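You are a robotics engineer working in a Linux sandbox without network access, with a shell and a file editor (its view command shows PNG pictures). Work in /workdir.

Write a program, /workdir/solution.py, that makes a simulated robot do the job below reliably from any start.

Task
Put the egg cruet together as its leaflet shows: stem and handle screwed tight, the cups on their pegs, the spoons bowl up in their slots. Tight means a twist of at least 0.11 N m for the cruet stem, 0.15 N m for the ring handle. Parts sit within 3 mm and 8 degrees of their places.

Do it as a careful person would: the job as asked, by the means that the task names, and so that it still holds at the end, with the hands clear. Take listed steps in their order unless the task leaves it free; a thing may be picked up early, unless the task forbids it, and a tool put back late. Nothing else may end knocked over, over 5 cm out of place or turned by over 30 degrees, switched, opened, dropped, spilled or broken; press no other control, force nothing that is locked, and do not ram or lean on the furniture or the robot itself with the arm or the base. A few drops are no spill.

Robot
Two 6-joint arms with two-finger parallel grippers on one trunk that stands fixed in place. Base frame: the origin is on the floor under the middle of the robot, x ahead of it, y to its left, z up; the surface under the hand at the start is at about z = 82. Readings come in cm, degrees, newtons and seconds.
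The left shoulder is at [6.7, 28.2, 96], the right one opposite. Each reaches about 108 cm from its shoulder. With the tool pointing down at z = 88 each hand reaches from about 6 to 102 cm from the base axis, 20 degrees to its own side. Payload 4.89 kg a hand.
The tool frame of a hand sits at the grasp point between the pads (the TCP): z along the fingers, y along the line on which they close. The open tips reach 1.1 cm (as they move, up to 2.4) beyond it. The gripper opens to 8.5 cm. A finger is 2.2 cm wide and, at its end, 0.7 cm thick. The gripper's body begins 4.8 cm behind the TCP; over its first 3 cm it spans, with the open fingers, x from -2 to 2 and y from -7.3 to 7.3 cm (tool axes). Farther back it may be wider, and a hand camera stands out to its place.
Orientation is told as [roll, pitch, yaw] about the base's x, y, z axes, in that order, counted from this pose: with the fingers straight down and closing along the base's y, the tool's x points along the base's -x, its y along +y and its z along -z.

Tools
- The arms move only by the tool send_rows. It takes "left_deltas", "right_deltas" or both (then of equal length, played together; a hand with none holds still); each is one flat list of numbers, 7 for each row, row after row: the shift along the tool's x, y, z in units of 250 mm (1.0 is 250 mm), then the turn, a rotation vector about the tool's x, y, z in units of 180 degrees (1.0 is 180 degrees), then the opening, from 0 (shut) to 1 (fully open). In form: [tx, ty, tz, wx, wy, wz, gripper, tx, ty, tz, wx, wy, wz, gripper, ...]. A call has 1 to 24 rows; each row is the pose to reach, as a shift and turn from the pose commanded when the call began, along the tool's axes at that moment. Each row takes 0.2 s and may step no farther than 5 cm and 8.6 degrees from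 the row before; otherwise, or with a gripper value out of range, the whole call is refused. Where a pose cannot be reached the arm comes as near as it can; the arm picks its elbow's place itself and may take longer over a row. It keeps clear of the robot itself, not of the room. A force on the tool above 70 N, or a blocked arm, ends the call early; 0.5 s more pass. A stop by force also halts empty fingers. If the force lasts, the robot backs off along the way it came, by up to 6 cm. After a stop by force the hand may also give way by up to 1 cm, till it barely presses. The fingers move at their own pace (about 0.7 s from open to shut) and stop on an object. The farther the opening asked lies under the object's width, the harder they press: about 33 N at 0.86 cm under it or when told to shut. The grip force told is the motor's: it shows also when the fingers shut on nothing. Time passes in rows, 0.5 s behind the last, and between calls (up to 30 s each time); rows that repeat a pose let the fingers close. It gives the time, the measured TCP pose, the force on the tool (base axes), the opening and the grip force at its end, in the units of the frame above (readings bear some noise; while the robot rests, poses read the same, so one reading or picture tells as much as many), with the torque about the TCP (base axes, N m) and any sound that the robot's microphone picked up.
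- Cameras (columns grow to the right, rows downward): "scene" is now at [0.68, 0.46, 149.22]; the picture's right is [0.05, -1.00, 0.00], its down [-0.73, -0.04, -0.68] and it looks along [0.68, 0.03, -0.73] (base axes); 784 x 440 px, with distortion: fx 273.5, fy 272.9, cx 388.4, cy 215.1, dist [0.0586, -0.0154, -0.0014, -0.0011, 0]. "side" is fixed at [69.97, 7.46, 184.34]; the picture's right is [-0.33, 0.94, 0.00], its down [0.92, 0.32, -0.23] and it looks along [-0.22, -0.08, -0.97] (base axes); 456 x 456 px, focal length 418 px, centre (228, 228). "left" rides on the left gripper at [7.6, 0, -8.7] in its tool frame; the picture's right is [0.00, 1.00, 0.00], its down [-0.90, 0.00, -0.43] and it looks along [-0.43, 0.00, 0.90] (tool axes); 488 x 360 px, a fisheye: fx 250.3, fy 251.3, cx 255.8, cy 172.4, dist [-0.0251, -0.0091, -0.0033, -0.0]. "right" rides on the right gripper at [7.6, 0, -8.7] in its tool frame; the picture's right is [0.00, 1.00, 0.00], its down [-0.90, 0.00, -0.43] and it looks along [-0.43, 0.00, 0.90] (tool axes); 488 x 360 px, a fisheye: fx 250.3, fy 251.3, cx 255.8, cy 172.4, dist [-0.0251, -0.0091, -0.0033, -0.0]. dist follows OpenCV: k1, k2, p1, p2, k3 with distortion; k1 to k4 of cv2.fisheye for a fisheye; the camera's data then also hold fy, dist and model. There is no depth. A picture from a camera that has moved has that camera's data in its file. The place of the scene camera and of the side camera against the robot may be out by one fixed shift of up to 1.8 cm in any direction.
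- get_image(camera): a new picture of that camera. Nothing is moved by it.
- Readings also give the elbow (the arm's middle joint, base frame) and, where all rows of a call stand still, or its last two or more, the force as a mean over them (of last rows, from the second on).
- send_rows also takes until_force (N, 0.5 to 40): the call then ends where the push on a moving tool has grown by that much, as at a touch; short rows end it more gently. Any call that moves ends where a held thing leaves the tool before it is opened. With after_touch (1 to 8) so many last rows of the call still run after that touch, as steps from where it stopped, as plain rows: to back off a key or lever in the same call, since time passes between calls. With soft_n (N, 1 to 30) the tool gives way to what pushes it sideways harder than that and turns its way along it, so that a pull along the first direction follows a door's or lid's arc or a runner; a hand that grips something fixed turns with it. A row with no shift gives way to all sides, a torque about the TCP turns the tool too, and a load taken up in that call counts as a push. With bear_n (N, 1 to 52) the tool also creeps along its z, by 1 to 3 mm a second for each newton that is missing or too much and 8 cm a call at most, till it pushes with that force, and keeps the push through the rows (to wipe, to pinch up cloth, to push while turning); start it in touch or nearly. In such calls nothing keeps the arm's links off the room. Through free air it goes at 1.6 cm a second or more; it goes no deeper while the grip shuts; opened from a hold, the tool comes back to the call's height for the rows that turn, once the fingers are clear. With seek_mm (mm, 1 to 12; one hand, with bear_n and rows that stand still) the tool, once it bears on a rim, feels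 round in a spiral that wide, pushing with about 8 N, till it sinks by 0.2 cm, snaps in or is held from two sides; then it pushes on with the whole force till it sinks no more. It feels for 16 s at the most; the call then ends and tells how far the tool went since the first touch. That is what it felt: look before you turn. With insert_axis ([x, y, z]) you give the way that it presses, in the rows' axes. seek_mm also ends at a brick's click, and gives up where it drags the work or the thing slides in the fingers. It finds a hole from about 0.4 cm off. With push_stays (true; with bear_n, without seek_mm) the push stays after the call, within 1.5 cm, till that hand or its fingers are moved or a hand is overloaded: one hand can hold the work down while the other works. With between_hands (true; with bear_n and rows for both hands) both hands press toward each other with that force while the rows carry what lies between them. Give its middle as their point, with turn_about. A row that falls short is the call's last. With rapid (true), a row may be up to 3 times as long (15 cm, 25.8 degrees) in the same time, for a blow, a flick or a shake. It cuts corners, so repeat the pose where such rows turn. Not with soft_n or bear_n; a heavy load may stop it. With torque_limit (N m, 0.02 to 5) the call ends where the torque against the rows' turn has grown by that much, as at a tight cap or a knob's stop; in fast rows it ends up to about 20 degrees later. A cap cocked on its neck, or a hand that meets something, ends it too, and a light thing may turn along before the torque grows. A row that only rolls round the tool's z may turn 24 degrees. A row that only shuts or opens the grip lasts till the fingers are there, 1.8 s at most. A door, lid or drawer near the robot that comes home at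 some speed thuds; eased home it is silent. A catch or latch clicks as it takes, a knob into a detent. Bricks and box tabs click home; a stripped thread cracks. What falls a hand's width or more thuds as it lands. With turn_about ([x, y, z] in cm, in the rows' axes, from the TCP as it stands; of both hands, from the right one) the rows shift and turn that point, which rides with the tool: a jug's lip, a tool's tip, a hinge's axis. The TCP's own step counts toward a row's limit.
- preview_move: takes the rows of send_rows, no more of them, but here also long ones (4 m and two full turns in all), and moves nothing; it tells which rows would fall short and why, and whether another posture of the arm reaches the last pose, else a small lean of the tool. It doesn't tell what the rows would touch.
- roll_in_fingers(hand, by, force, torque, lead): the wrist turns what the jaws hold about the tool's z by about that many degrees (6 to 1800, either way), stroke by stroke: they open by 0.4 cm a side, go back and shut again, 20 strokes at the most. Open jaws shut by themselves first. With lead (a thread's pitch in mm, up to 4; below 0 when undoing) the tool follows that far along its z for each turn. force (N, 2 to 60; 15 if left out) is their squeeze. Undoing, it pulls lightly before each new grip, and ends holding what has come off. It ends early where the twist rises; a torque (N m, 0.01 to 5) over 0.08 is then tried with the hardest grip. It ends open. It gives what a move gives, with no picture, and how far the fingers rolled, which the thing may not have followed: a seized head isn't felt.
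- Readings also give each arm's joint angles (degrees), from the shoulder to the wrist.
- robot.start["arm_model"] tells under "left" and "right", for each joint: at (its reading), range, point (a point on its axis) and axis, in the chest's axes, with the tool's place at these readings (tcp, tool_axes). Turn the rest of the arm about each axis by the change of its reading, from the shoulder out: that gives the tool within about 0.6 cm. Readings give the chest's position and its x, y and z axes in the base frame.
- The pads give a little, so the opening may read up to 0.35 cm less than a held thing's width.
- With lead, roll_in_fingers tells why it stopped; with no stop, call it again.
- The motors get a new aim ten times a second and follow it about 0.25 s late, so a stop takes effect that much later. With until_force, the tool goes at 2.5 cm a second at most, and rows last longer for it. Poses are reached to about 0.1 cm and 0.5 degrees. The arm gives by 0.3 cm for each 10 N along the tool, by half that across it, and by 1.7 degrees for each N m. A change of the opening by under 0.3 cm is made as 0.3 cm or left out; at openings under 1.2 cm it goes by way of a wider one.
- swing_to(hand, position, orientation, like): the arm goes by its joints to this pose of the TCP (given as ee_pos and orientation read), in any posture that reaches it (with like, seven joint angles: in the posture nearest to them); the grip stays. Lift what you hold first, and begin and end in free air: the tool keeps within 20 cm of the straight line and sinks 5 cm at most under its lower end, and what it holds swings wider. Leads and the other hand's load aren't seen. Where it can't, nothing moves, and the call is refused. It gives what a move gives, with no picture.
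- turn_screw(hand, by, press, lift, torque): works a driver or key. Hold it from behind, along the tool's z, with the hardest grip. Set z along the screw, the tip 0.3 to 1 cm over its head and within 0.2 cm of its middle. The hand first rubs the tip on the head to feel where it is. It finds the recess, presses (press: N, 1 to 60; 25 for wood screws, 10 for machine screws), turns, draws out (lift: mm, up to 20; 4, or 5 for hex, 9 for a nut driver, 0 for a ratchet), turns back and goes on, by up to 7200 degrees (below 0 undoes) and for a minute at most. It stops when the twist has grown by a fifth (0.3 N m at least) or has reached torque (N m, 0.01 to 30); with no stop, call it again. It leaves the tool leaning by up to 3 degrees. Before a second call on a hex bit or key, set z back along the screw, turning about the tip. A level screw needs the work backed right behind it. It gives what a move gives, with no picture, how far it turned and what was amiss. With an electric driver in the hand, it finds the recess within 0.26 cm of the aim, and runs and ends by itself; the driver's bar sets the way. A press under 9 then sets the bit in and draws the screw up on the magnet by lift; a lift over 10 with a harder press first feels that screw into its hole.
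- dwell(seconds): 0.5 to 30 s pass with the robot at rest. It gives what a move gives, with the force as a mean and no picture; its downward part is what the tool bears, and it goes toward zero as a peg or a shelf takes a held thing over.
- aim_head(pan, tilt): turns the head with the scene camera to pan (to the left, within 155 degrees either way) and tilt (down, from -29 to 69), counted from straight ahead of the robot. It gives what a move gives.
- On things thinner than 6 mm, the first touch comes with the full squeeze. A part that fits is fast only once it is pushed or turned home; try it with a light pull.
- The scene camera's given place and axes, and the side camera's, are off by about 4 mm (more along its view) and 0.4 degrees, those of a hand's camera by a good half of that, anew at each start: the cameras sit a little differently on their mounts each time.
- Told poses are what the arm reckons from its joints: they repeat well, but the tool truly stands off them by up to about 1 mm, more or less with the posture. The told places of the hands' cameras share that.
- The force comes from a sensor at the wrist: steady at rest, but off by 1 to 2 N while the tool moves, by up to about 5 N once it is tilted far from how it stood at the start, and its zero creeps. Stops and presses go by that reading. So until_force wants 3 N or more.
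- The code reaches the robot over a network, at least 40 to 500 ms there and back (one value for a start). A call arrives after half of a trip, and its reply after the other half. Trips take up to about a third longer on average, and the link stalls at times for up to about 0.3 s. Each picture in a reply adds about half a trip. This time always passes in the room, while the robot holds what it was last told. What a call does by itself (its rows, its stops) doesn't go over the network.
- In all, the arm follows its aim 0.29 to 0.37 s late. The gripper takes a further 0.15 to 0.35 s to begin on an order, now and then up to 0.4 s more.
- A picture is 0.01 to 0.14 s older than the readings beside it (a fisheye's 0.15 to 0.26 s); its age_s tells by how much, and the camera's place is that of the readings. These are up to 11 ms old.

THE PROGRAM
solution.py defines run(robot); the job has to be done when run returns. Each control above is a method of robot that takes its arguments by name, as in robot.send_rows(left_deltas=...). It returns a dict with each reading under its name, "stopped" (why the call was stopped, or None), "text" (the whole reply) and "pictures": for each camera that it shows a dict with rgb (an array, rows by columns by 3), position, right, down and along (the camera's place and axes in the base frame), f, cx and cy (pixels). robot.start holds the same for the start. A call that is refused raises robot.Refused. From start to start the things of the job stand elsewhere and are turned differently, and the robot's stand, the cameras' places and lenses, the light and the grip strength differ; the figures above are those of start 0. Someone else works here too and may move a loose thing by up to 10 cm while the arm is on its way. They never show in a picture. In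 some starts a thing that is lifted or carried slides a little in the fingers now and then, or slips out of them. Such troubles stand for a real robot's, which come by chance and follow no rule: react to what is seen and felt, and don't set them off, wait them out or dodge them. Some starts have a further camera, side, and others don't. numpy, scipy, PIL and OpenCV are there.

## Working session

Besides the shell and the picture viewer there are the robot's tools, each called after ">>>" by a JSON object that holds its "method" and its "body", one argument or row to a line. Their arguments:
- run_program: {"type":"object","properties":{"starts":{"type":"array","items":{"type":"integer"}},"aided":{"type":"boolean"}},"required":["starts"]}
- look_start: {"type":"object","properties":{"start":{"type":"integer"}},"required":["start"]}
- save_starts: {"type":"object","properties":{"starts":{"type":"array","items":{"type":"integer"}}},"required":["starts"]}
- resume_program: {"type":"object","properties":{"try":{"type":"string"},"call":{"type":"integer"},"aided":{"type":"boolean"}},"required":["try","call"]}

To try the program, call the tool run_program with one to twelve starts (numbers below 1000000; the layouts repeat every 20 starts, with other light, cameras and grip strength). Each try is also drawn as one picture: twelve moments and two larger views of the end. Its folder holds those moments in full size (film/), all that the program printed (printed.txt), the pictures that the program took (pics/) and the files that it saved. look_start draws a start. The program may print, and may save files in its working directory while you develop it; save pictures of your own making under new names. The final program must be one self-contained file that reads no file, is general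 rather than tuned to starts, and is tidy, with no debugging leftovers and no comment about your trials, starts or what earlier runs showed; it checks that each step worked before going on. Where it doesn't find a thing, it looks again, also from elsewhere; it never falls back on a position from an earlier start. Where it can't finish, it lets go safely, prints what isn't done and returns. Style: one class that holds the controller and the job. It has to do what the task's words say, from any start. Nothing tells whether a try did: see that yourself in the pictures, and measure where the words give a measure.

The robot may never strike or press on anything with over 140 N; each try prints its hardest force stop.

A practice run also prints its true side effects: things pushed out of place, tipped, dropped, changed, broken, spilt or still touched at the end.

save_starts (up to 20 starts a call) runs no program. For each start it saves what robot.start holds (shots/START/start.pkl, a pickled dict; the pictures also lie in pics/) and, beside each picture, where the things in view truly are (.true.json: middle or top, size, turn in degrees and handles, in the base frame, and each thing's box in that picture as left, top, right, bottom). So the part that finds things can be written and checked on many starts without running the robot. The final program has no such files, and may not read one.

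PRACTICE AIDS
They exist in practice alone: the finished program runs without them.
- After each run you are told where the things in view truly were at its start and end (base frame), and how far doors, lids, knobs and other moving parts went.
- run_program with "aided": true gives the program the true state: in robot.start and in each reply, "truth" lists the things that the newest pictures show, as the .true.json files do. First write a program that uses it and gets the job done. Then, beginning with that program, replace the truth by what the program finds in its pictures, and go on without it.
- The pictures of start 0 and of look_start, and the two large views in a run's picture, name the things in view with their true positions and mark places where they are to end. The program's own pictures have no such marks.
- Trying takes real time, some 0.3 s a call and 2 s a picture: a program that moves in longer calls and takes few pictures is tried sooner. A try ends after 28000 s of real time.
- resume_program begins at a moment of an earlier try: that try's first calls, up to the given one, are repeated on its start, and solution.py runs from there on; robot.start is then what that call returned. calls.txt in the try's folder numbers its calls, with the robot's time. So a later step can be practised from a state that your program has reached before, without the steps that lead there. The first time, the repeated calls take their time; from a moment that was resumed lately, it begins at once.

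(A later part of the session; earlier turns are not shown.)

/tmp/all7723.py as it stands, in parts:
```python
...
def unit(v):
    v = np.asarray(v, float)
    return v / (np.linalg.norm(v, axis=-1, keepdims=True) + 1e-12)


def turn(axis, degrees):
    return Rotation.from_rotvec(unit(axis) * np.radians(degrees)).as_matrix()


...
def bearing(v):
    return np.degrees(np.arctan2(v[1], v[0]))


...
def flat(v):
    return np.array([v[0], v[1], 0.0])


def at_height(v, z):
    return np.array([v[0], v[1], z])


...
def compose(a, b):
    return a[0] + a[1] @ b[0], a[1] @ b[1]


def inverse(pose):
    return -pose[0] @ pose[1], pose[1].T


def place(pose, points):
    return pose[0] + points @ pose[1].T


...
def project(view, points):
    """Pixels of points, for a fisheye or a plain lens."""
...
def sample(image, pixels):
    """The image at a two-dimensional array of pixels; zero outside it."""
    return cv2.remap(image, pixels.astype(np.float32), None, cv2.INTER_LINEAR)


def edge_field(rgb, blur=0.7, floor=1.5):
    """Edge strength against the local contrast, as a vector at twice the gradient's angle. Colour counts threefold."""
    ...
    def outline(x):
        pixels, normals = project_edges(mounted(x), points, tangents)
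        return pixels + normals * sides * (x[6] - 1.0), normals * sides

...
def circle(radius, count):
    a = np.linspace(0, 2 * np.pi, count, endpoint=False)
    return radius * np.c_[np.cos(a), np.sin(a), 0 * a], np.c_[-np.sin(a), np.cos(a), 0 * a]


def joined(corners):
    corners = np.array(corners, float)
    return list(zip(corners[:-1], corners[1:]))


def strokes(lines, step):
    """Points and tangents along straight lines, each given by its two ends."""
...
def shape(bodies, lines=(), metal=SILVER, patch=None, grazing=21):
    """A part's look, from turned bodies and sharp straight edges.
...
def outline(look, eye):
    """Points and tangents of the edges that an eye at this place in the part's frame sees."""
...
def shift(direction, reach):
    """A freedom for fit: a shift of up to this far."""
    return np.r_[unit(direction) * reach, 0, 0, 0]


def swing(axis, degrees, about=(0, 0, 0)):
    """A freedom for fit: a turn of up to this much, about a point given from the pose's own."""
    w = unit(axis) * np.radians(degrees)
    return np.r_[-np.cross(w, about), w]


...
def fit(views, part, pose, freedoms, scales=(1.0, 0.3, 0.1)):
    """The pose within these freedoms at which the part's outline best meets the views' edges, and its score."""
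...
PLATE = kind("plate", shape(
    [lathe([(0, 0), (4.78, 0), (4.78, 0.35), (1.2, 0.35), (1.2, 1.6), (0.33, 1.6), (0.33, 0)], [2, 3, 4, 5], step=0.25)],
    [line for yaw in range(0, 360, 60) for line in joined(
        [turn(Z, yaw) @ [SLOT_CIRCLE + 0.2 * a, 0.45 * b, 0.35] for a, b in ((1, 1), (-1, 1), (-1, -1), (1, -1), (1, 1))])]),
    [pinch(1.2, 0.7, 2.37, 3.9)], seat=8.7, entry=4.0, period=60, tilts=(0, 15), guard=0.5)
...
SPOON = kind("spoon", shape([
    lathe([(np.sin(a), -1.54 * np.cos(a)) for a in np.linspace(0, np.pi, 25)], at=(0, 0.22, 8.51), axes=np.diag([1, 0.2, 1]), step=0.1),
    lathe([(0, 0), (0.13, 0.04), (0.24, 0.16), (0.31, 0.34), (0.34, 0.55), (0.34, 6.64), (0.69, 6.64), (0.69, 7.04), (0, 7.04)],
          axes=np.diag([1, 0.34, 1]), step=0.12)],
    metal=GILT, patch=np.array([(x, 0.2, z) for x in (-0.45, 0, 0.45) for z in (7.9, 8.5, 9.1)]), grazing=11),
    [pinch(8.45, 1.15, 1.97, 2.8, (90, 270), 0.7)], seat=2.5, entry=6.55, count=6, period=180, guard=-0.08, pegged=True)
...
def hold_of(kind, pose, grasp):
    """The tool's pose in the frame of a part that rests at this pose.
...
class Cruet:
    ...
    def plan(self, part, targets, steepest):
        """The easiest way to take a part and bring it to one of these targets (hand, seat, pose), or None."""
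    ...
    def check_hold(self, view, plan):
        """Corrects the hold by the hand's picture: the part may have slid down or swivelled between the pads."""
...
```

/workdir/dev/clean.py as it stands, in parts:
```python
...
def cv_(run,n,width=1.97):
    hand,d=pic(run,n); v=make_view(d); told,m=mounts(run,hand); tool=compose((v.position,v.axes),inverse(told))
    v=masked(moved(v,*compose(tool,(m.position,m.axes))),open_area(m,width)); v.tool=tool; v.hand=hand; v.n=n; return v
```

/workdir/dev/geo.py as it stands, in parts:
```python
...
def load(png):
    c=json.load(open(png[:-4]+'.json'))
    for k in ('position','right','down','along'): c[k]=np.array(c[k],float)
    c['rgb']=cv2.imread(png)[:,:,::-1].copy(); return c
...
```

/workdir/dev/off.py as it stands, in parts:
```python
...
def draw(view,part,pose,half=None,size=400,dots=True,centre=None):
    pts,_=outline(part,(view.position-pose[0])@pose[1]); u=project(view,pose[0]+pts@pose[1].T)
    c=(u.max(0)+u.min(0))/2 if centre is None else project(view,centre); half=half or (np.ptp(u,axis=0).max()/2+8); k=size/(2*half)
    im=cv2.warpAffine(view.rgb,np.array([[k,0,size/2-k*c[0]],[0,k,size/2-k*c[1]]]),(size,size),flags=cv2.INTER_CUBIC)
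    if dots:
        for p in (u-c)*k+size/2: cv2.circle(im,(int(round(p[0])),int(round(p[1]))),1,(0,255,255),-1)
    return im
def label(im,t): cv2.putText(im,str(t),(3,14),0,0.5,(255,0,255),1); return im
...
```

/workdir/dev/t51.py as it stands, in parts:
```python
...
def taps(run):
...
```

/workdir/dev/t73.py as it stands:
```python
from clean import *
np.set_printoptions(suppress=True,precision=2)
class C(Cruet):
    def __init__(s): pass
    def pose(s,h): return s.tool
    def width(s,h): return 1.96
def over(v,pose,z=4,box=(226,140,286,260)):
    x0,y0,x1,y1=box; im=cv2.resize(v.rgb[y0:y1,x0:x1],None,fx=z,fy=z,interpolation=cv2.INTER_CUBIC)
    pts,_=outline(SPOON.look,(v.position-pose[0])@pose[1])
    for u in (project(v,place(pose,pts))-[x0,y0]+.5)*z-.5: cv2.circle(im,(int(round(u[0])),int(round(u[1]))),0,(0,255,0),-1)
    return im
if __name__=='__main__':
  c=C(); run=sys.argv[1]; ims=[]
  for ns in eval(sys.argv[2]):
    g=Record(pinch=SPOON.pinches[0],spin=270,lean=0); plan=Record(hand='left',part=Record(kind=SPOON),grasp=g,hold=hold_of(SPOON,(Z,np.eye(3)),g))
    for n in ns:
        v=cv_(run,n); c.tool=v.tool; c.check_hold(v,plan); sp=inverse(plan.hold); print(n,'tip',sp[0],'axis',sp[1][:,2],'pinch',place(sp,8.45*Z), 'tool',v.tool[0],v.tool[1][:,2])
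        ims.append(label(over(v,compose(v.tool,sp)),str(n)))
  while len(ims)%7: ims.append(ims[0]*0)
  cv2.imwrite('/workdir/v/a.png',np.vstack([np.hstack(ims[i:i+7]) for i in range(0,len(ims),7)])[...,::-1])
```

```bash
cd /workdir/dev; cat > t75.py <<'E'
from t73 import *
def over2(v,pose,plate,z=5,box=(230,134,282,182)):
    x0,y0,x1,y1=box; im=cv2.resize(v.rgb[y0:y1,x0:x1],None,fx=z,fy=z,interpolation=cv2.INTER_CUBIC)
    for look,p,col in ((SPOON.look,pose,(0,255,0)),(PLATE.look,plate,(255,0,0))):
        pts,_=outline(look,(v.position-p[0])@p[1])
        for u in (project(v,place(p,pts))-[x0,y0]+.5)*z-.5: cv2.circle(im,(int(round(u[0])),int(round(u[1]))),1,col,-1)
    return im
c=C(); ims=[]
for run,ns in eval(sys.argv[1]):
    run='025_start%d'%run
    v=cv_(run,ns[0]); lean=5*round(np.degrees(np.arcsin(v.tool[1][2,0]))/5)
    g=min((Record(pinch=SPOON.pinches[0],spin=270,lean=l) for l in (lean,-lean)),key=lambda g:-compose(v.tool,inverse(hold_of(SPOON,(Z,np.eye(3)),g)))[1][2,2]); plan=Record(hand='left',part=Record(kind=SPOON),grasp=g,hold=hold_of(SPOON,(Z,np.eye(3)),g))
    sp=compose(v.tool,inverse(plan.hold)); out=unit(flat(sp[1][:,1])); plate0=at_height(sp[0]-3.8*out,92.1),turn(Z,bearing(out))
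    for n in ns:
        v=cv_(run,n); c.tool=v.tool; c.check_hold(v,plan); sp=inverse(plan.hold); pl,s=fit([v],PLATE.look,plate0,[shift(X,.4),shift(Y,.4)]); pl2,s2=fit([v],PLATE.look,pl,[shift(X,.2),shift(Y,.2),shift(Z,.3),swing(Z,3)])
        print(run[-3:],n,v.hand[0],lean,'tip',sp[0],'plate',(pl[0]-plate0[0])@plate0[1],'%.2f'%s,'free',(pl2[0]-plate0[0])@plate0[1],'%.1f %.2f'%(bearing(pl2[1][:,0]@plate0[1]),s2),'tip-slot',place(inverse(pl),place(v.tool,sp[0]))-[3.8,0,.35])
        ims.append(label(over2(v,compose(v.tool,sp),pl),'%s %d'%(run[-3:],n)))
while len(ims)%6: ims.append(ims[0]*0)
cv2.imwrite('/workdir/v/a.png',np.vstack([np.hstack(ims[i:i+6]) for i in range(0,len(ims),6)])[...,::-1])
E
python3 t75.py "[(202,[451, 455, 459, 463, 467, 472, 476, 481, 485, 489, 494, 499]),(205,[444, 448, 453, 458, 465, 471, 477, 482, 489, 493, 515, 522]),(209,[436, 442, 446, 450, 458, 463])]"
```

```text
202 451 r 0 tip [-1.26  0.03  9.76] plate [0.04 0.15 0.  ] 0.55 free [0.13 0.14 0.3 ] 0.2 0.55 tip-slot [-0.59 -0.18  2.52]
202 455 r 0 tip [-1.1   0.03  9.8 ] plate [0.08 0.12 0.  ] 0.51 free [0.15 0.11 0.28] 1.0 0.49 tip-slot [0.21 0.03 1.5 ]
202 459 r 0 tip [-1.17  0.03  9.78] plate [0.11 0.12 0.  ] 0.50 free [0.16 0.11 0.21] -1.4 0.52 tip-slot [0.02 0.03 1.53]
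202 463 r 0 tip [-1.32  0.02  9.74] plate [0.06 0.14 0.  ] 0.52 free [0.1  0.14 0.18] 0.3 0.52 tip-slot [0.03 0.04 1.5 ]
202 467 r 0 tip [-1.33  0.02  9.74] plate [0.06 0.14 0.  ] 0.52 free [0.12 0.14 0.23] 0.4 0.53 tip-slot [0.04 0.05 1.53]
202 472 r 0 tip [-1.21  0.02  9.75] plate [0.1 0.1 0. ] 0.45 free [0.16 0.08 0.13] -0.8 0.46 tip-slot [0.24 0.03 1.52]
202 476 r 0 tip [-1.2   0.01  9.75] plate [0.14 0.12 0.  ] 0.52 free [0.21 0.12 0.3 ] 2.1 0.47 tip-slot [0.01 0.02 1.55]
202 481 r 0 tip [-1.14  0.04  9.78] plate [0.11 0.15 0.  ] 0.50 free [0.16 0.13 0.17] 2.3 0.46 tip-slot [0.25 0.01 1.48]
202 485 r 0 tip [-1.34  0.05  9.74] plate [0.07 0.16 0.  ] 0.51 free [0.12 0.15 0.17] -1.0 0.52 tip-slot [-0.17  0.05  1.49]
202 489 r 0 tip [-1.2   0.01  9.76] plate [0.14 0.14 0.  ] 0.48 free [0.15 0.14 0.01] 1.5 0.45 tip-slot [0.39 0.11 1.49]
202 494 r 0 tip [-1.33  0.05  9.74] plate [0.1  0.11 0.  ] 0.48 free [0.14 0.1  0.15] -0.8 0.47 tip-slot [-0.35  0.06  1.5 ]
202 499 r 0 tip [-1.24  0.01  9.75] plate [0.13 0.12 0.  ] 0.48 free [0.18 0.11 0.17] 2.6 0.45 tip-slot [0.15 0.15 1.48]
205 444 r 0 tip [-0.93  0.57  9.47] plate [-0.12  0.05  0.  ] 0.41 free [0.02 0.02 0.39] 1.1 0.44 tip-slot [-0.11 -0.62  2.74]
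205 448 r 0 tip [-1.04  0.56  9.48] plate [-0.07  0.    0.  ] 0.41 free [-0.03  0.01  0.13] 2.8 0.40 tip-slot [-0.14  0.07  1.58]
205 453 r 0 tip [-0.98  0.57  9.46] plate [-0.07  0.01  0.  ] 0.40 free [-0.02  0.01  0.19] 1.9 0.37 tip-slot [0.15 0.04 1.58]
205 458 r 0 tip [-0.98  0.57  9.46] plate [-0.12 -0.02  0.  ] 0.39 free [-0.05 -0.02  0.28] 1.7 0.38 tip-slot [-0.02 -0.02  1.59]
205 465 r 0 tip [-0.89  0.64  9.45] plate [-0.05 -0.01  0.  ] 0.39 free [ 0.04 -0.02  0.39] 1.2 0.40 tip-slot [ 0.09 -0.06  1.58]
205 471 r 0 tip [-0.87  0.67  9.45] plate [-0.06  0.    0.  ] 0.37 free [-0.1  -0.02 -0.08] -1.0 0.37 tip-slot [ 0.21 -0.05  1.61]
205 477 r 0 tip [-0.88  0.67  9.45] plate [-0.09  0.01  0.  ] 0.41 free [-0.11  0.01 -0.03] -0.7 0.42 tip-slot [-0.16  0.01  1.55]
205 482 r 0 tip [-0.84  0.68  9.44] plate [-0.05  0.03  0.  ] 0.35 free [-0.06  0.03 -0.02] -1.3 0.36 tip-slot [0.14 0.02 1.58]
205 489 r 0 tip [-0.83  0.71  9.44] plate [-0.09 -0.03  0.  ] 0.39 free [ 0.02 -0.02  0.34] 1.1 0.38 tip-slot [ 0.11 -0.02  1.55]
205 493 r 0 tip [-0.79  0.71  9.42] plate [-0.16  0.01  0.  ] 0.36 free [-0.04  0.01  0.31] 0.9 0.37 tip-slot [ 0.36 -0.05  1.57]
205 515 r 0 tip [-0.7   0.8   9.42] plate [-0.13 -0.02  0.  ] 0.43 free [-0.08 -0.02  0.14] 2.3 0.45 tip-slot [-0.06  0.15  1.46]
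205 522 r 0 tip [-0.28  0.86  9.37] plate [-0.19  0.05  0.  ] 0.40 free [-0.12  0.01  0.17] 1.3 0.44 tip-slot [-0.13 -0.15  1.64]
209 436 l 0 tip [-0.58 -0.04  9.97] plate [0.3  0.09 0.  ] 0.53 free [ 0.27  0.09 -0.12] -1.2 0.55 tip-slot [-0.18 -0.05  2.15]
209 442 l 0 tip [-0.65 -0.04  9.97] plate [0.33 0.09 0.  ] 0.48 free [ 0.28  0.08 -0.11] 0.4 0.50 tip-slot [-0.14 -0.04  1.28]
209 446 l 0 tip [-0.64 -0.04  9.94] plate [0.31 0.08 0.  ] 0.47 free [ 0.28  0.08 -0.05] -3.0 0.48 tip-slot [0.03 0.1  1.25]
209 450 l 0 tip [-0.62 -0.04  9.97] plate [0.29 0.09 0.  ] 0.46 free [ 0.23  0.1  -0.22] -3.0 0.49 tip-slot [-0.1   0.01  1.24]
209 458 l 0 tip [-0.62 -0.04  9.97] plate [0.31 0.09 0.  ] 0.50 free [ 0.27  0.09 -0.19] 0.6 0.53 tip-slot [-0.08  0.03  1.25]
209 463 l 0 tip [-0.61 -0.02  9.96] plate [0.29 0.08 0.  ] 0.50 free [ 0.29  0.08 -0.01] -1.6 0.50 tip-slot [ 0.11 -0.07  1.25]
```

View /workdir/v/a.png

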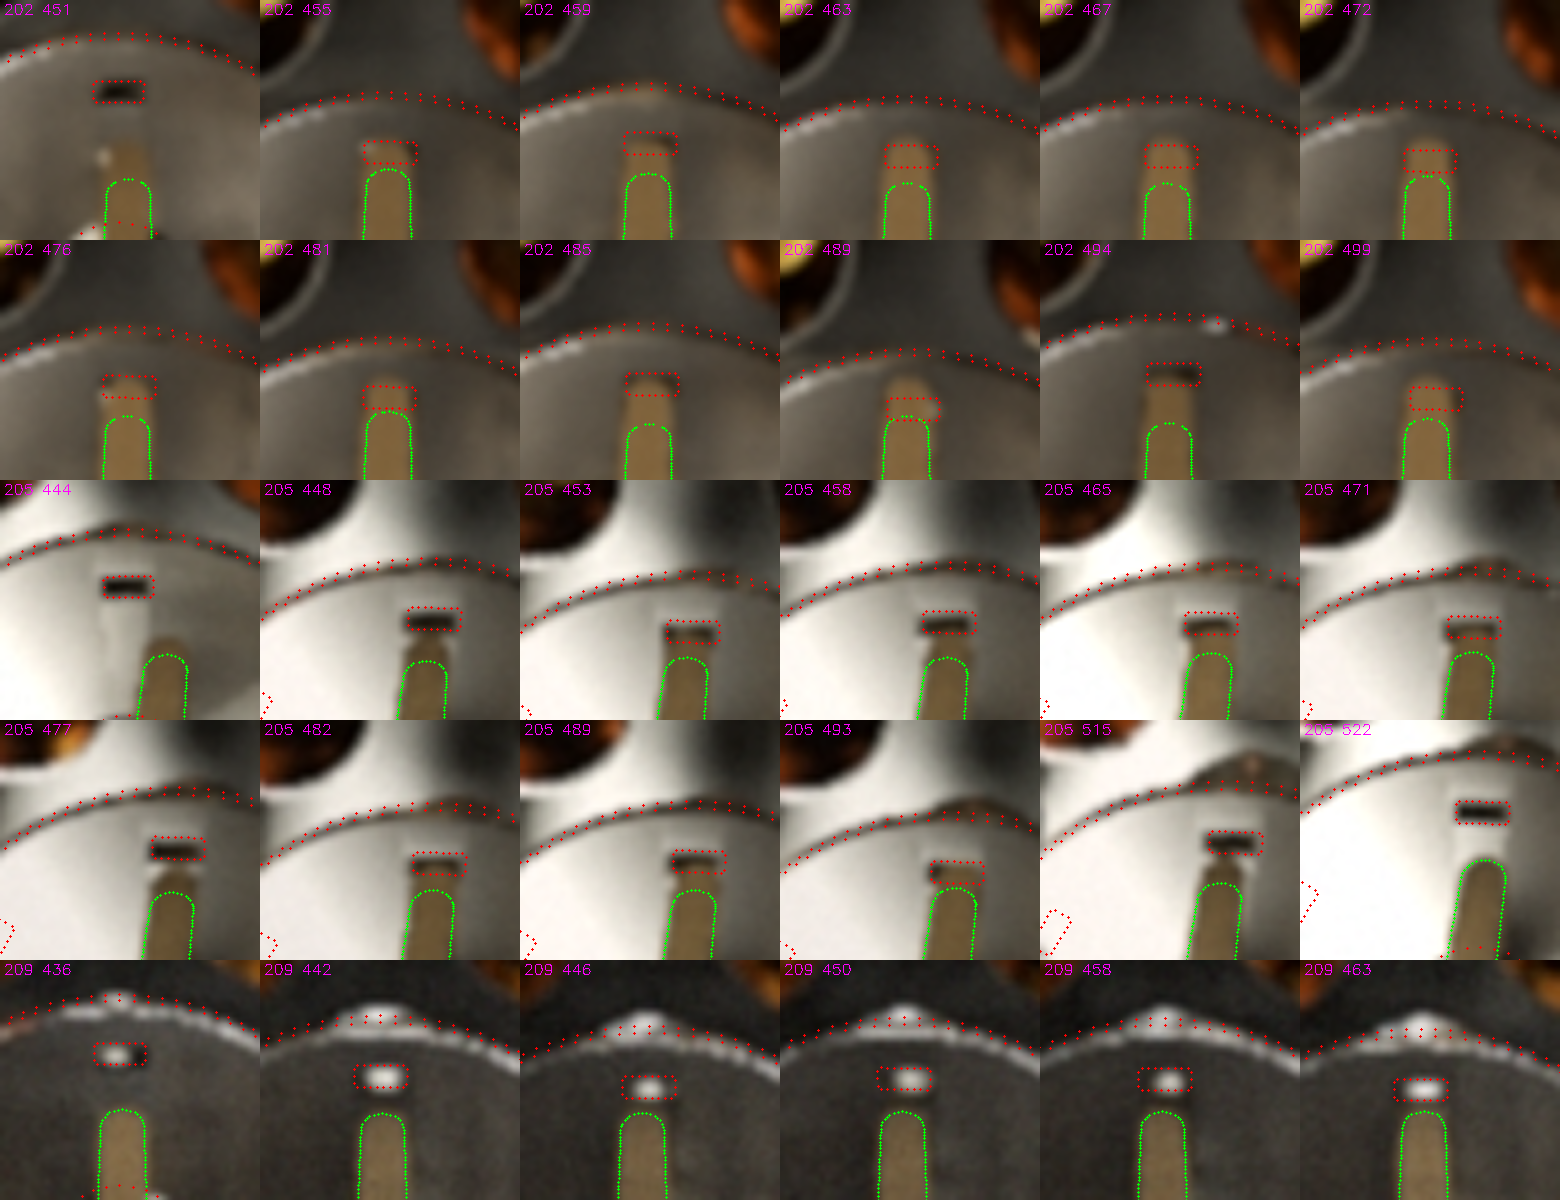

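```bash
cd /workdir/dev; cat > t76.py <<'E'
"""dataset of held-spoon views"""
from t73 import *
import t51
D=[]
if sys.argv[1]=='a':
  for r in sorted(glob.glob('/workdir/runs/02[1-4]_*')):
    new=True
    for t in t51.taps(os.path.basename(r)):
        if new: seq=[]; D.append(seq); hold=compose(inverse(t.p0),t.v.tool)
        v=t.v; del v.field,v.tints; v.valid=v.valid>.5
        seq.append(dict(tag='%s/%d'%(t.run[1:3]+t.run[9:],t.n),v=v,hold0=hold,tip=t.tip,ok=t.ok,z=t.z,last=t.last,plate=t.plate)); new=t.ok or len(seq)==15
else:
  for run,seqs in pickle.load(open('tries025.pkl','rb')).items():
    for ns in seqs:
        if ns[0]<400: continue
        v=cv_(run,ns[0]); lean=5*round(np.degrees(np.arcsin(v.tool[1][2,0]))/5)
        hold=min((hold_of(SPOON,(Z,np.eye(3)),Record(pinch=SPOON.pinches[0],spin=270,lean=l)) for l in (lean,-lean)),key=lambda h:-compose(v.tool,inverse(h))[1][2,2])
        if run.endswith('202') and ns[0]>550: continue
        seq=[]; D.append(seq)
        for n in ns:
            v=cv_(run,n); del v.field,v.tints; v.valid=v.valid>.5; seq.append(dict(tag='25%s/%d'%(run[9:],n),v=v,hold0=hold,tip=None,ok=n==ns[-1]))
pickle.dump(D,open('/tmp/held_%s.pkl'%sys.argv[1],'wb')); print(len(D),sum(map(len,D)))
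E
python3 t76.py a & python3 t76.py b; wait
cat > t77.py <<'E'
from t73 import *
D=pickle.load(open('/tmp/held_a.pkl','rb'))+pickle.load(open('/tmp/held_b.pkl','rb'))
D=[s for s in D if not s[0]['tag'].startswith('21115')]
def full(v): w=Record(**vars(v)); w.valid=v.valid.astype(np.float32); w.field=edge_field(v.rgb)*w.valid[...,None]; return w
if __name__=='__main__':
  for s in D:
    for t in s:
        v=full(t['v']); pose=compose(v.tool,inverse(t['hold0'])); ax=v.tool[1][:,1]; ab=pose[1][:,2]*8.45
        t['fit']=fit([v],SPOON.look,pose,[shift(Z,.25),swing(ax,4,ab),swing(np.cross(ax,Z),8,ab)])[0]
  pickle.dump({t['tag']:t['fit'] for s in D for t in s},open('/tmp/heldfit.pkl','wb'))
E
time python3 t77.py
```

```text
12 79
269 432
real	0m10.505s
user	0m10.610s
sys	0m0.580s
```

```bash
cd /workdir/dev; cat > t78.py <<'E'
from t77 import *
F=pickle.load(open('/tmp/heldfit.pkl','rb'))
def prof(view,pose,axis):
    pivot=place(pose,8.45*Z); angles=np.arange(-16,12,0.1)
    turns=Rotation.from_rotvec(np.outer(angles,axis*np.sign(np.cross(axis,pose[0]-pivot)@(view.position-pivot))),degrees=True).as_matrix()
    pts=place(pose,np.outer(np.linspace(-.15,.15,5),X))-pivot
    px=project(view,pivot+pts@turns.transpose(0,2,1))
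    im=view.rgb.astype(np.float32); col=sample(3*im-2*im.mean(2,keepdims=True),px).mean(1)
    return angles,col,px
if __name__=='__main__':
  rows=[]
  for s in D:
    for t in s[:2]:
        v=t['v']; a,col,px=prof(v,F[t['tag']],v.tool[1][:,1]); rows.append(sample(v.rgb,px).mean(1))
  rows=np.array(rows).transpose(1,0,2)[::-1]; n=rows.shape[1]//2
  im=np.vstack([rows[:,:n],rows[:4,:n]*0,rows[:,n:2*n]]).astype(np.uint8); im=cv2.resize(im,None,fx=9,fy=1.5,interpolation=0)
  cv2.imwrite('/workdir/v/a.png',im[...,::-1])
E
python3 t78.py
```

```text
(no output)
```

View /workdir/v/a.png

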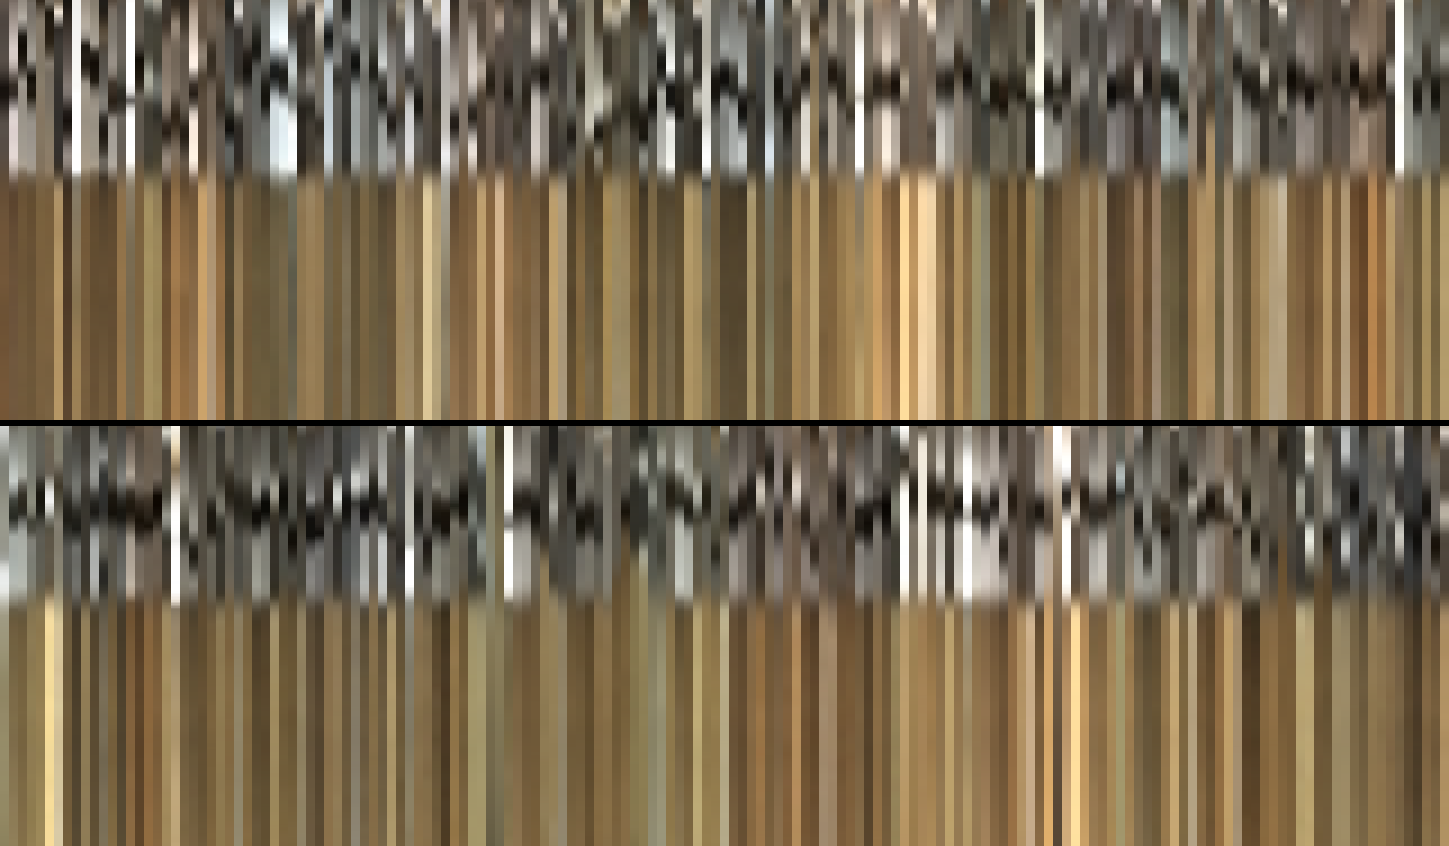

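```bash
cd /workdir/dev; cat > t79.py <<'E'
from t78 import *
from scipy.ndimage import gaussian_filter1d
def det(a,col,T=float(sys.argv[1]),sg=float(sys.argv[2])):
    g=np.linalg.norm(gaussian_filter1d(col,sg,axis=0,order=1,mode='nearest'),axis=1)*10
    noise=np.median(g[a<-4]); pk=np.flatnonzero((g[:-1]>max(T,4*noise))&(np.diff(g)<0)&(a[:-1]>-6))
    return (a[pk[0]],g[pk[0]],noise,g[(a>-12)&(a<-4)].max()) if len(pk) else (np.nan,0,noise,0)
R=[];ims=[]
for s in D:
    out=[]
    for t in s:
        v=t['v']; a,col,px=prof(v,F[t['tag']],v.tool[1][:,1]); r=det(a,col); R.append((*r,t['ok'])); x=place(inverse(v.tool),F[t['tag']][0]); u=px[np.argmin(abs(a-r[0])),2]
        out.append((r[0],u[1],r[1]))
        if abs(r[0]-.4)>.5 and (t['ok'] or t is s[0]):
            im=draw(v,SPOON.look,F[t['tag']],half=16,size=192,centre=F[t['tag']][0]); q=(u-project(v,F[t['tag']][0]))*6+96; cv2.circle(im,(int(q[0]),int(q[1])),2,(255,0,0),-1); ims.append(label(im,t['tag']+'*'*t['ok']))
    o=np.array(out)
    if len(s)>3 or np.ptp(o[:,1])>1: print(s[0]['tag'],' '.join('%.1f'%x for x in o[:,0]),'| px',' '.join('%.1f'%x for x in o[:,1]-o[0,1]))
R=np.array(R); ok=R[:,4]>0
print('delta ok',np.nanpercentile(R[ok,0],[1,5,25,50,75,95,99]),'nan',np.isnan(R[:,0]).sum(),'peak',np.percentile(R[:,1],[0,1,5,50]),'noise',np.percentile(R[:,2],[50,95,100]),'max',np.percentile(R[:,3],[50,95,99,100]),len(ims))
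while len(ims)%8: ims.append(ims[0]*0)
cv2.imwrite('/workdir/v/a.png',np.vstack([np.hstack(ims[i:i+8]) for i in range(0,min(len(ims),40),8)])[...,::-1])
E
python3 t79.py 15 3
```

```text
21107/101 0.6 0.4 0.4 0.4 0.3 | px 0.0 -0.1 -0.1 -0.2 -0.2
21107/109 0.2 0.2 0.2 -0.4 0.2 | px 0.0 -0.3 -0.2 -0.1 -0.2
21107/135 0.4 0.6 0.5 0.4 | px 0.0 -0.0 0.0 -0.1
21112/97 0.8 -1.2 -1.0 | px 0.0 3.0 2.7
21119/167 2.8 0.8 1.8 0.3 | px 0.0 0.4 1.7 0.5
22124/100 0.5 2.1 1.9 0.1 0.9 1.6 2.3 0.8 | px 0.0 0.3 -1.5 2.4 -1.7 -0.1 -0.7 -1.5
23152/99 1.0 1.3 -0.9 1.0 0.3 1.7 | px 0.0 -0.4 3.2 -0.1 1.4 -1.2
23154/110 0.1 0.4 -1.8 | px 0.0 -0.8 3.4
23156/101 0.5 0.7 0.6 0.6 0.6 4.6 0.3 0.4 0.4 0.4 0.4 0.2 0.2 0.2 4.2 | px 0.0 0.2 0.7 0.3 0.5 -1.2 0.7 -0.2 -0.8 -0.4 -2.4 -0.4 -1.5 -0.5 -0.5
23156/128 0.3 -0.3 -0.0 0.1 0.1 | px 0.0 -0.2 -0.7 -0.4 -0.7
23157/88 3.4 1.0 -1.1 0.4 | px 0.0 -0.3 4.6 0.3
23158/111 2.2 5.4 | px 0.0 -2.0
23158/116 3.4 2.4 0.9 3.5 2.5 1.4 | px 0.0 0.9 -1.0 0.2 0.4 -0.5
23158/125 0.7 0.5 -3.1 0.7 | px 0.0 0.7 4.1 -0.8
24109/131 0.2 0.1 -0.7 | px 0.0 -0.2 1.2
24109/137 0.7 0.9 0.2 4.4 0.7 1.1 | px 0.0 0.1 3.3 -1.5 0.0 0.7
25202/451 4.5 0.8 0.3 0.4 0.4 0.4 0.6 0.6 0.5 0.5 0.5 0.5 0.7 0.5 4.8 | px 0.0 -0.0 0.4 -0.2 -0.3 -0.2 -0.4 -0.4 -0.1 -0.4 -0.6 -0.6 -0.4 -0.5 -1.6
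25205/444 2.3 3.7 2.3 3.6 2.6 0.8 0.4 2.5 2.9 3.0 -1.4 0.2 1.6 0.4 0.9 | px 0.0 -1.5 0.3 -1.2 -1.3 -0.8 -0.7 -1.7 -2.2 -2.5 0.6 0.0 -3.6 0.7 -3.8
25206/493 0.4 0.7 0.6 0.5 0.4 -0.8 | px 0.0 0.1 0.4 -0.0 -0.1 3.0
25206/536 0.9 1.0 0.2 3.8 4.4 0.8 3.8 0.5 0.7 1.0 0.8 0.5 0.6 | px 0.0 0.7 1.1 -2.1 -0.9 -0.0 -0.9 0.4 -0.1 -0.2 -0.0 -0.1 0.5
25209/436 0.2 0.7 2.7 0.4 0.5 0.3 | px 0.0 0.2 0.4 0.1 0.0 0.3
25209/495 0.8 0.4 1.3 0.8 0.5 0.6 | px 0.0 1.1 0.6 0.4 0.9 -0.2
25211/492 0.4 -0.7 -0.9 1.1 | px 0.0 1.0 1.1 -1.3
delta ok [-1.   -0.    0.3   0.4   0.5   0.84  2.6 ] nan 0 peak [15.38 16.34 25.57 62.93] noise [3.11 5.27 8.71] max [ 6.47 11.47 14.06 17.46] 28
```

View /workdir/v/a.png

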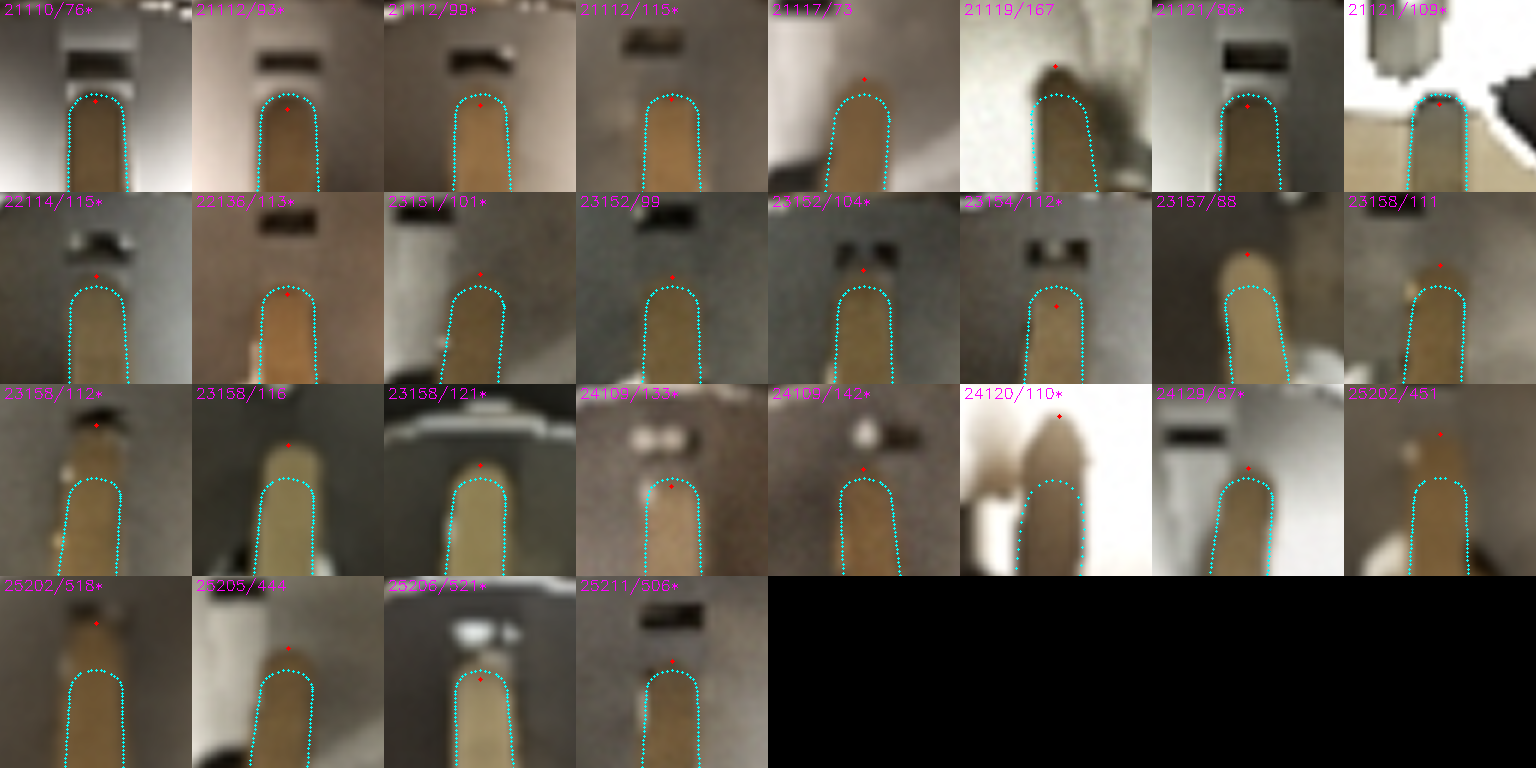

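```bash
cd /workdir/dev; cat > t80.py <<'E'
from t78 import *
from scipy.ndimage import gaussian_filter1d
TIP=Record(bodies=[],lines=strokes(joined([(s*r,0,z) for s,pr in ((-1,[(0.34,1.6),(0.34,0.55),(0.31,0.34),(0.24,0.16),(0.13,0.04)]),(1,[(0,0),(0.13,0.04),(0.24,0.16),(0.31,0.34),(0.34,0.55),(0.34,1.6)])) for r,z in pr]),0.12),grazing=0)
def grad(a,col,sg,T=12,W=20):
    g=np.linalg.norm(gaussian_filter1d(col,sg,axis=0,order=1,mode='nearest'),axis=1)*10
    i=np.argmax((g>T)&(a>-6)); return a[i+np.argmax(g[i:i+W])]
def level(a,col,T,W,lag=30):
    ref=np.array([col[max(0,i-lag-30):max(1,i-lag)].mean(0) for i in range(len(a))])
    i=np.argmax((np.linalg.norm(col-ref,axis=1)>T)&(a>-6)); d=np.linalg.norm(col-ref[i],axis=1); j=i+np.argmax(d[i:i+W]); w=(col-ref[i])@unit(col[j]-ref[i])
    return a[np.flatnonzero(w[:j]<d[j]/2)[-1]]
def step(a,col,N,T,W):
    k=np.r_[-np.ones(N),np.ones(N)]/N; g=np.linalg.norm(cv2.filter2D(col,-1,k[:,None],borderType=cv2.BORDER_REPLICATE),axis=1)
    i=np.argmax((g>T)&(a>-7)); return a[i+np.argmax(g[i:i+W])]
M={'fit':lambda a,c:0.4}
for sg,T,W in ((3,15,20),(5,12,25),(7,12,25),(7,12,35)): M['grad%d,%d,%d'%(sg,T,W)]=lambda a,c,p=(sg,T,W):grad(a,c,*p)
for T,W in ((20,15),(25,15),(30,10),(30,15),(30,25),(40,10),(40,15)): M['level%d,%d'%(T,W)]=lambda a,c,p=(T,W):level(a,c,*p)
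for N,T,W in ((15,25,20),(15,25,30),(20,30,25)): M['step%d,%d,%d'%(N,T,W)]=lambda a,c,p=(N,T,W):step(a,c,*p)
P={t['tag']:prof(t['v'],F[t['tag']],t['v'].tool[1][:,1]) for s in D for t in s}
for name,m in M.items():
    E=[];OK=[];E0=[]
    for s in D:
        d=np.array([m(*P[t['tag']][:2]) for t in s]); u=np.array([np.interp(x,P[t['tag']][0],P[t['tag']][2][:,2,1]) for x,t in zip(d,s)])
        if len(s)>2 and not s[0]['tag'].startswith('25205'): E+=list(u-np.median(u)); E0.append(u[0]-np.median(u))
        if len(s)==1: OK.append(d[0])
    print('%-14s'%name,'scatter px',np.percentile(np.abs(E),[50,80,95,100]),'first',np.percentile(np.abs(E0),[50,80,100]),'ok delta',np.percentile(OK,[0,1,5,50,95,99,100]))
E
python3 t80.py
```

```text
fit            scatter px [0.3  0.93 3.87 7.05] first [0.36 0.76 7.05] ok delta [0.4 0.4 0.4 0.4 0.4 0.4 0.4]
grad3,15,20    scatter px [0.21 0.72 1.49 5.46] first [0.14 0.38 5.46] ok delta [-4.5  -0.    0.1   0.4   0.7   1.29  7.2 ]
grad5,12,25    scatter px [0.2  0.65 1.39 5.32] first [0.19 0.38 2.4 ] ok delta [-5.5  -3.03  0.1   0.4   0.7   1.06  2.5 ]
grad7,12,25    scatter px [0.2  0.56 1.34 3.54] first [0.24 0.46 1.39] ok delta [-5.2  -1.24  0.1   0.4   0.69  0.98  4.8 ]
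grad7,12,35    scatter px [0.2  0.78 1.93 2.92] first [0.24 0.89 2.68] ok delta [-5.2  -0.43  0.1   0.4   0.8   2.2   5.8 ]
level20,15     scatter px [ 0.56  1.73  3.63 11.36] first [ 1.39  2.55 11.36] ok delta [-8.8  -7.43 -5.   -0.3   0.3   0.4   0.5 ]
level25,15     scatter px [0.41 1.76 2.94 3.93] first [1.29 1.93 3.45] ok delta [-8.5  -5.2  -4.16 -0.1   0.3   0.5   0.7 ]
level30,10     scatter px [0.36 1.57 2.81 4.06] first [1.11 1.86 4.06] ok delta [-5.7  -4.76 -3.68 -0.2   0.3   0.4   0.5 ]
level30,15     scatter px [0.36 1.37 2.71 3.65] first [0.66 1.54 3.65] ok delta [-5.5  -4.56 -3.3   0.1   0.4   0.6   0.7 ]
level30,25     scatter px [0.27 0.85 1.92 6.31] first [0.43 0.84 6.31] ok delta [-5.1  -3.93 -1.86  0.3   0.5   0.7   1.2 ]
level40,10     scatter px [ 0.3   1.06  2.16 14.21] first [0.44 1.11 6.07] ok delta [-5.3  -3.36 -1.57 -0.    0.4   0.5   1.3 ]
level40,15     scatter px [ 0.33  0.91  2.   14.21] first [0.39 0.77 6.07] ok delta [-5.1  -2.13 -0.4   0.2   0.5   0.6   1.6 ]
step15,25,20   scatter px [ 0.19  0.6   1.44 14.31] first [0.19 0.39 1.35] ok delta [-0.1   0.1   0.1   0.4   0.7   1.06  7.3 ]
step15,25,30   scatter px [ 0.19  0.89  2.29 14.31] first [0.2  1.08 2.76] ok delta [-0.1   0.1   0.1   0.4   0.89  2.08  8.3 ]
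step20,30,25   scatter px [ 0.22  0.56  1.6  14.32] first [0.27 0.45 1.19] ok delta [-4.4   0.02  0.1   0.4   0.7   1.41  7.5 ]
```

```bash
cd /workdir/dev; cat > t81.py <<'E'
from t78 import *
def step(a,col,N,T,W):
    k=np.r_[-np.ones(N),np.ones(N)]/N; g=np.linalg.norm(cv2.filter2D(col,-1,k[:,None],borderType=cv2.BORDER_REPLICATE),axis=1)
    m=(g>T)&(a>-7)
    if not m.any(): return np.nan,0,0
    i=np.argmax(m); j=i+np.argmax(g[i:i+W]); return a[j],g[j],g[(a>-9)&(a<a[j]-3.5)].max(initial=0)
P={t['tag']:prof(t['v'],F[t['tag']],t['v'].tool[1][:,1]) for s in D for t in s}
for p in ((15,25,20),(15,20,22),(15,18,25),(12,18,20),(18,22,25)):
    E=[];A=[];G=[];OK=[]
    for s in D:
        r=np.array([step(*P[t['tag']][:2],*p) for t in s]); d=np.nan_to_num(r[:,0],nan=.4); u=np.array([np.interp(x,P[t['tag']][0],P[t['tag']][2][:,2,1]) for x,t in zip(d,s)]); G+=list(r)
        if len(s)>2 and not s[0]['tag'].startswith('25205'): E+=list(u-np.median(u))
        if len(s)==1: OK.append(d[0])
        for t,x in zip(s,d):
            p0=compose(t['v'].tool,inverse(t['hold0'])); ax=t['v'].tool[1][:,1]; f=F[t['tag']]; fw=unit(np.cross(ax,p0[1][:,2])); fw*=np.sign(fw@(t['v'].position-p0[0]))
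            A.append((x-.4-np.degrees(f[1][:,2]@fw),t['tag']))
    G=np.array(G); A.sort()
    print(p,'scatter',np.percentile(np.abs(E),[50,80,95,100]),'ok',np.percentile(OK,[0,1,5,50,95,99,100]),'nan',np.isnan(G[:,0]).sum(),'peak',np.percentile(G[:,1],[1,3,10]),'before',np.percentile(G[:,2],[90,99,100]))
print(np.percentile([a for a,_ in A],[1,5,50,95,99]),[(round(a,1),t) for a,t in A[:5]+A[-8:]])
E
python3 t81.py | sed 's/np.float64//g'
```

```text
(15, 25, 20) scatter [ 0.19  0.6   1.44 14.31] ok [-0.1   0.1   0.1   0.4   0.7   1.06  7.3 ] nan 0 peak [32.86 36.62 43.74] before [12.86 19.41 24.7 ]
(15, 20, 22) scatter [0.22 0.55 1.24 3.62] ok [-4.6  -0.06  0.1   0.4   0.7   1.06  7.1 ] nan 0 peak [30.75 33.41 42.53] before [12.21 18.19 19.5 ]
(15, 18, 25) scatter [0.2  0.54 1.26 3.62] ok [-5.3  -1.31  0.1   0.4   0.7   1.06  4.7 ] nan 0 peak [22.98 32.35 41.24] before [12.02 16.19 17.8 ]
(12, 18, 20) scatter [0.23 0.63 1.24 7.5 ] ok [-4.7   0.02  0.1   0.4   0.7   1.08  7.2 ] nan 0 peak [25.46 29.04 36.9 ] before [10.62 15.52 17.81]
(18, 22, 25) scatter [0.23 0.51 1.24 3.54] ok [-4.5  -0.18  0.1   0.4   0.7   0.98  6.9 ] nan 0 peak [31.26 38.55 47.48] before [13.69 19.41 21.68]
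[-1.56 -0.15  0.5   1.35  2.62] [((-5.4), '21116/141'), ((-4.7), '22115/106'), ((-2.2), '24109/139'), ((-1.9), '23156/128'), ((-1.6), '23156/129'), ((2.1), '25205/477'), ((2.4), '22124/106'), ((2.5), '25205/482'), ((2.7), '25205/489'), ((2.8), '25205/522'), ((2.8), '25205/511'), ((3.6), '25205/515'), ((12.1), '24120/110')]
```

```bash
cd /workdir/dev; cat > t82.py <<'E'
from t78 import *
def step(a,col,N=18,T=24,W=25):
    k=np.r_[-np.ones(N),np.ones(N)]/N; g=np.linalg.norm(cv2.filter2D(col,-1,k[:,None],borderType=cv2.BORDER_REPLICATE),axis=1)
    i=np.argmax((g>T)&(a>-3)); return a[i+np.argmax(g[i:i+W])]-.4
S=[]
for s in D:
    if s[0]['tip'] is None: continue
    out=''
    for t in s:
        v=t['v']; f=F[t['tag']]; p0=compose(v.tool,inverse(t['hold0'])); d=step(*prof(v,f,v.tool[1][:,1])[:2]); o=t['plate'][1]; side=np.sign((v.position-f[0])@o)
        tip=f[0]+side*o*d*.1475; e=place(t['last'],place(inverse(v.tool),tip))-t['plate'][0]-3.8*o
        t['e']=side*e@o; t['dz']=f[0][2]-p0[0][2]; t['zc']=place(t['last'],place(inverse(v.tool),p0[0]))[2]-t['last'][0][2]+t['z']-92.45
        out+=' %+.0f'%(100*t['e'])+'*'*t['ok']
    if len(s)>1: print('%-10s'%s[0]['tag'],v.hand[0],'dz %+.2f'%np.median([t['dz'] for t in s]),'contact nominal %+.2f'%np.median([t['zc'] for t in s if not t['ok']]),out, ' zc',' '.join('%.0f'%(100*t['zc']) for t in s[:8] if not t['ok']))
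    else: S.append((t['dz'],t['e']))
print(np.percentile(S,[1,5,25,50,75,95,99],axis=0).T)
E
python3 t82.py
```

```text
21107/101  r dz +0.12 contact nominal +0.08  +1 +5 -7 -7 +18*  zc 9 10 6 6
21107/109  r dz +0.02 contact nominal +0.15  -7 +0 -15 -16 +14*  zc 14 17 16 14
21107/135  r dz +0.10 contact nominal +0.01  -1 +0 -5 +7*  zc 1 -2 2
21110/96   l dz -0.07 contact nominal -2.24  -6 +6 -8*  zc -457 8
21112/97   l dz -0.12 contact nominal +0.08  +6 -19 -12*  zc 8 7
21113/108  r dz +0.03 contact nominal +0.04  -0 +6*  zc 4
21113/113  r dz +0.04 contact nominal +0.05  -9 +7*  zc 5
21113/126  l dz +0.05 contact nominal -0.09  +10 -10*  zc -9
21116/135  l dz -0.11 contact nominal +0.05  +0 +10 -8*  zc 5 4
21117/73   r dz +0.22 contact nominal -0.19  +20 +10*  zc -19
21119/167  l dz +0.09 contact nominal -0.03  +40 +31 +25 -5*  zc -3 -1 -3
21119/178  l dz -0.03 contact nominal -4.46  -0 +8*  zc -446
21121/94   r dz +0.12 contact nominal +0.02  -2 +9*  zc 2
21121/103  l dz -0.12 contact nominal +0.09  -6 +1 -11*  zc 9 9
22114/96   l dz -0.03 contact nominal +0.06  -2 +11*  zc 6
22114/113  l dz -0.12 contact nominal +0.04  +3 +5 -9*  zc 4 3
22115/101  l dz -0.03 contact nominal -4.79  +1 +2*  zc -479
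22120/102  l dz -0.04 contact nominal -4.37  -2 +3*  zc -437
22124/100  l dz -0.12 contact nominal +0.06  +6 +16 +13 +12 +18 +6 +58 -7*  zc 7 7 5 6 5 3 7
22128/89   r dz -0.06 contact nominal +0.04  -1 +9*  zc 4
22128/98   l dz -0.04 contact nominal +0.02  -4 +64 -10*  zc 1 4
22129/96   l dz -0.06 contact nominal +0.06  -10 +6*  zc 6
23151/95   r dz -0.15 contact nominal +0.08  +4 +6 -12*  zc 9 7
23152/99   l dz -0.09 contact nominal +0.07  +8 +19 +1 +7 +20 +6*  zc 8 7 6 7 7
23154/110  l dz -0.14 contact nominal +0.06  -2 +6 -7*  zc 7 5
23156/101  l dz -0.13 contact nominal +0.05  -1 +9 -10 -1 +17 +43 +53 +42 +79 +30 +74 +32 +98 +11 +54  zc 4 5 6 4 7 5 5 6
23156/128  l dz -0.09 contact nominal +0.15  -4 +145 -12 -2 +14*  zc 14 15 15 16
23157/88   l dz +0.08 contact nominal -0.00  +42 +17 -5 -5*  zc -0 1 -2
23158/106  r dz -0.08 contact nominal -0.09  +4 +7*  zc -9
23158/111  r dz +0.11 contact nominal -0.07  +26 +21*  zc -7
23158/116  l dz -0.01 contact nominal -0.05  +48 +50 +43 +53 +57 -5*  zc -5 -8 -5 -5 -6
23158/125  l dz -0.10 contact nominal +0.04  +10 +15 -5 +5*  zc 5 4 4
23159/113  l dz -0.06 contact nominal +0.04  +9 +11 -4*  zc 5 4
24109/125  l dz -0.09 contact nominal +0.07  +6 +6 -11*  zc 6 8
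24109/131  l dz -0.00 contact nominal -0.05  +0 -0 -20*  zc -4 -6
24109/137  l dz -0.05 contact nominal +0.05  +7 +16 +14 +54 +16 -9*  zc 6 7 5 5 -8
24117/87   r dz -0.05 contact nominal +0.02  -0 +4*  zc 2
24129/85   r dz -0.09 contact nominal -0.00  +3 +8 -3*  zc 8 -8
[[-0.19 -0.15 -0.09 -0.04  0.01  0.14  0.23]
 [-0.08 -0.06 -0.02  0.    0.03  0.07  0.1 ]]
```

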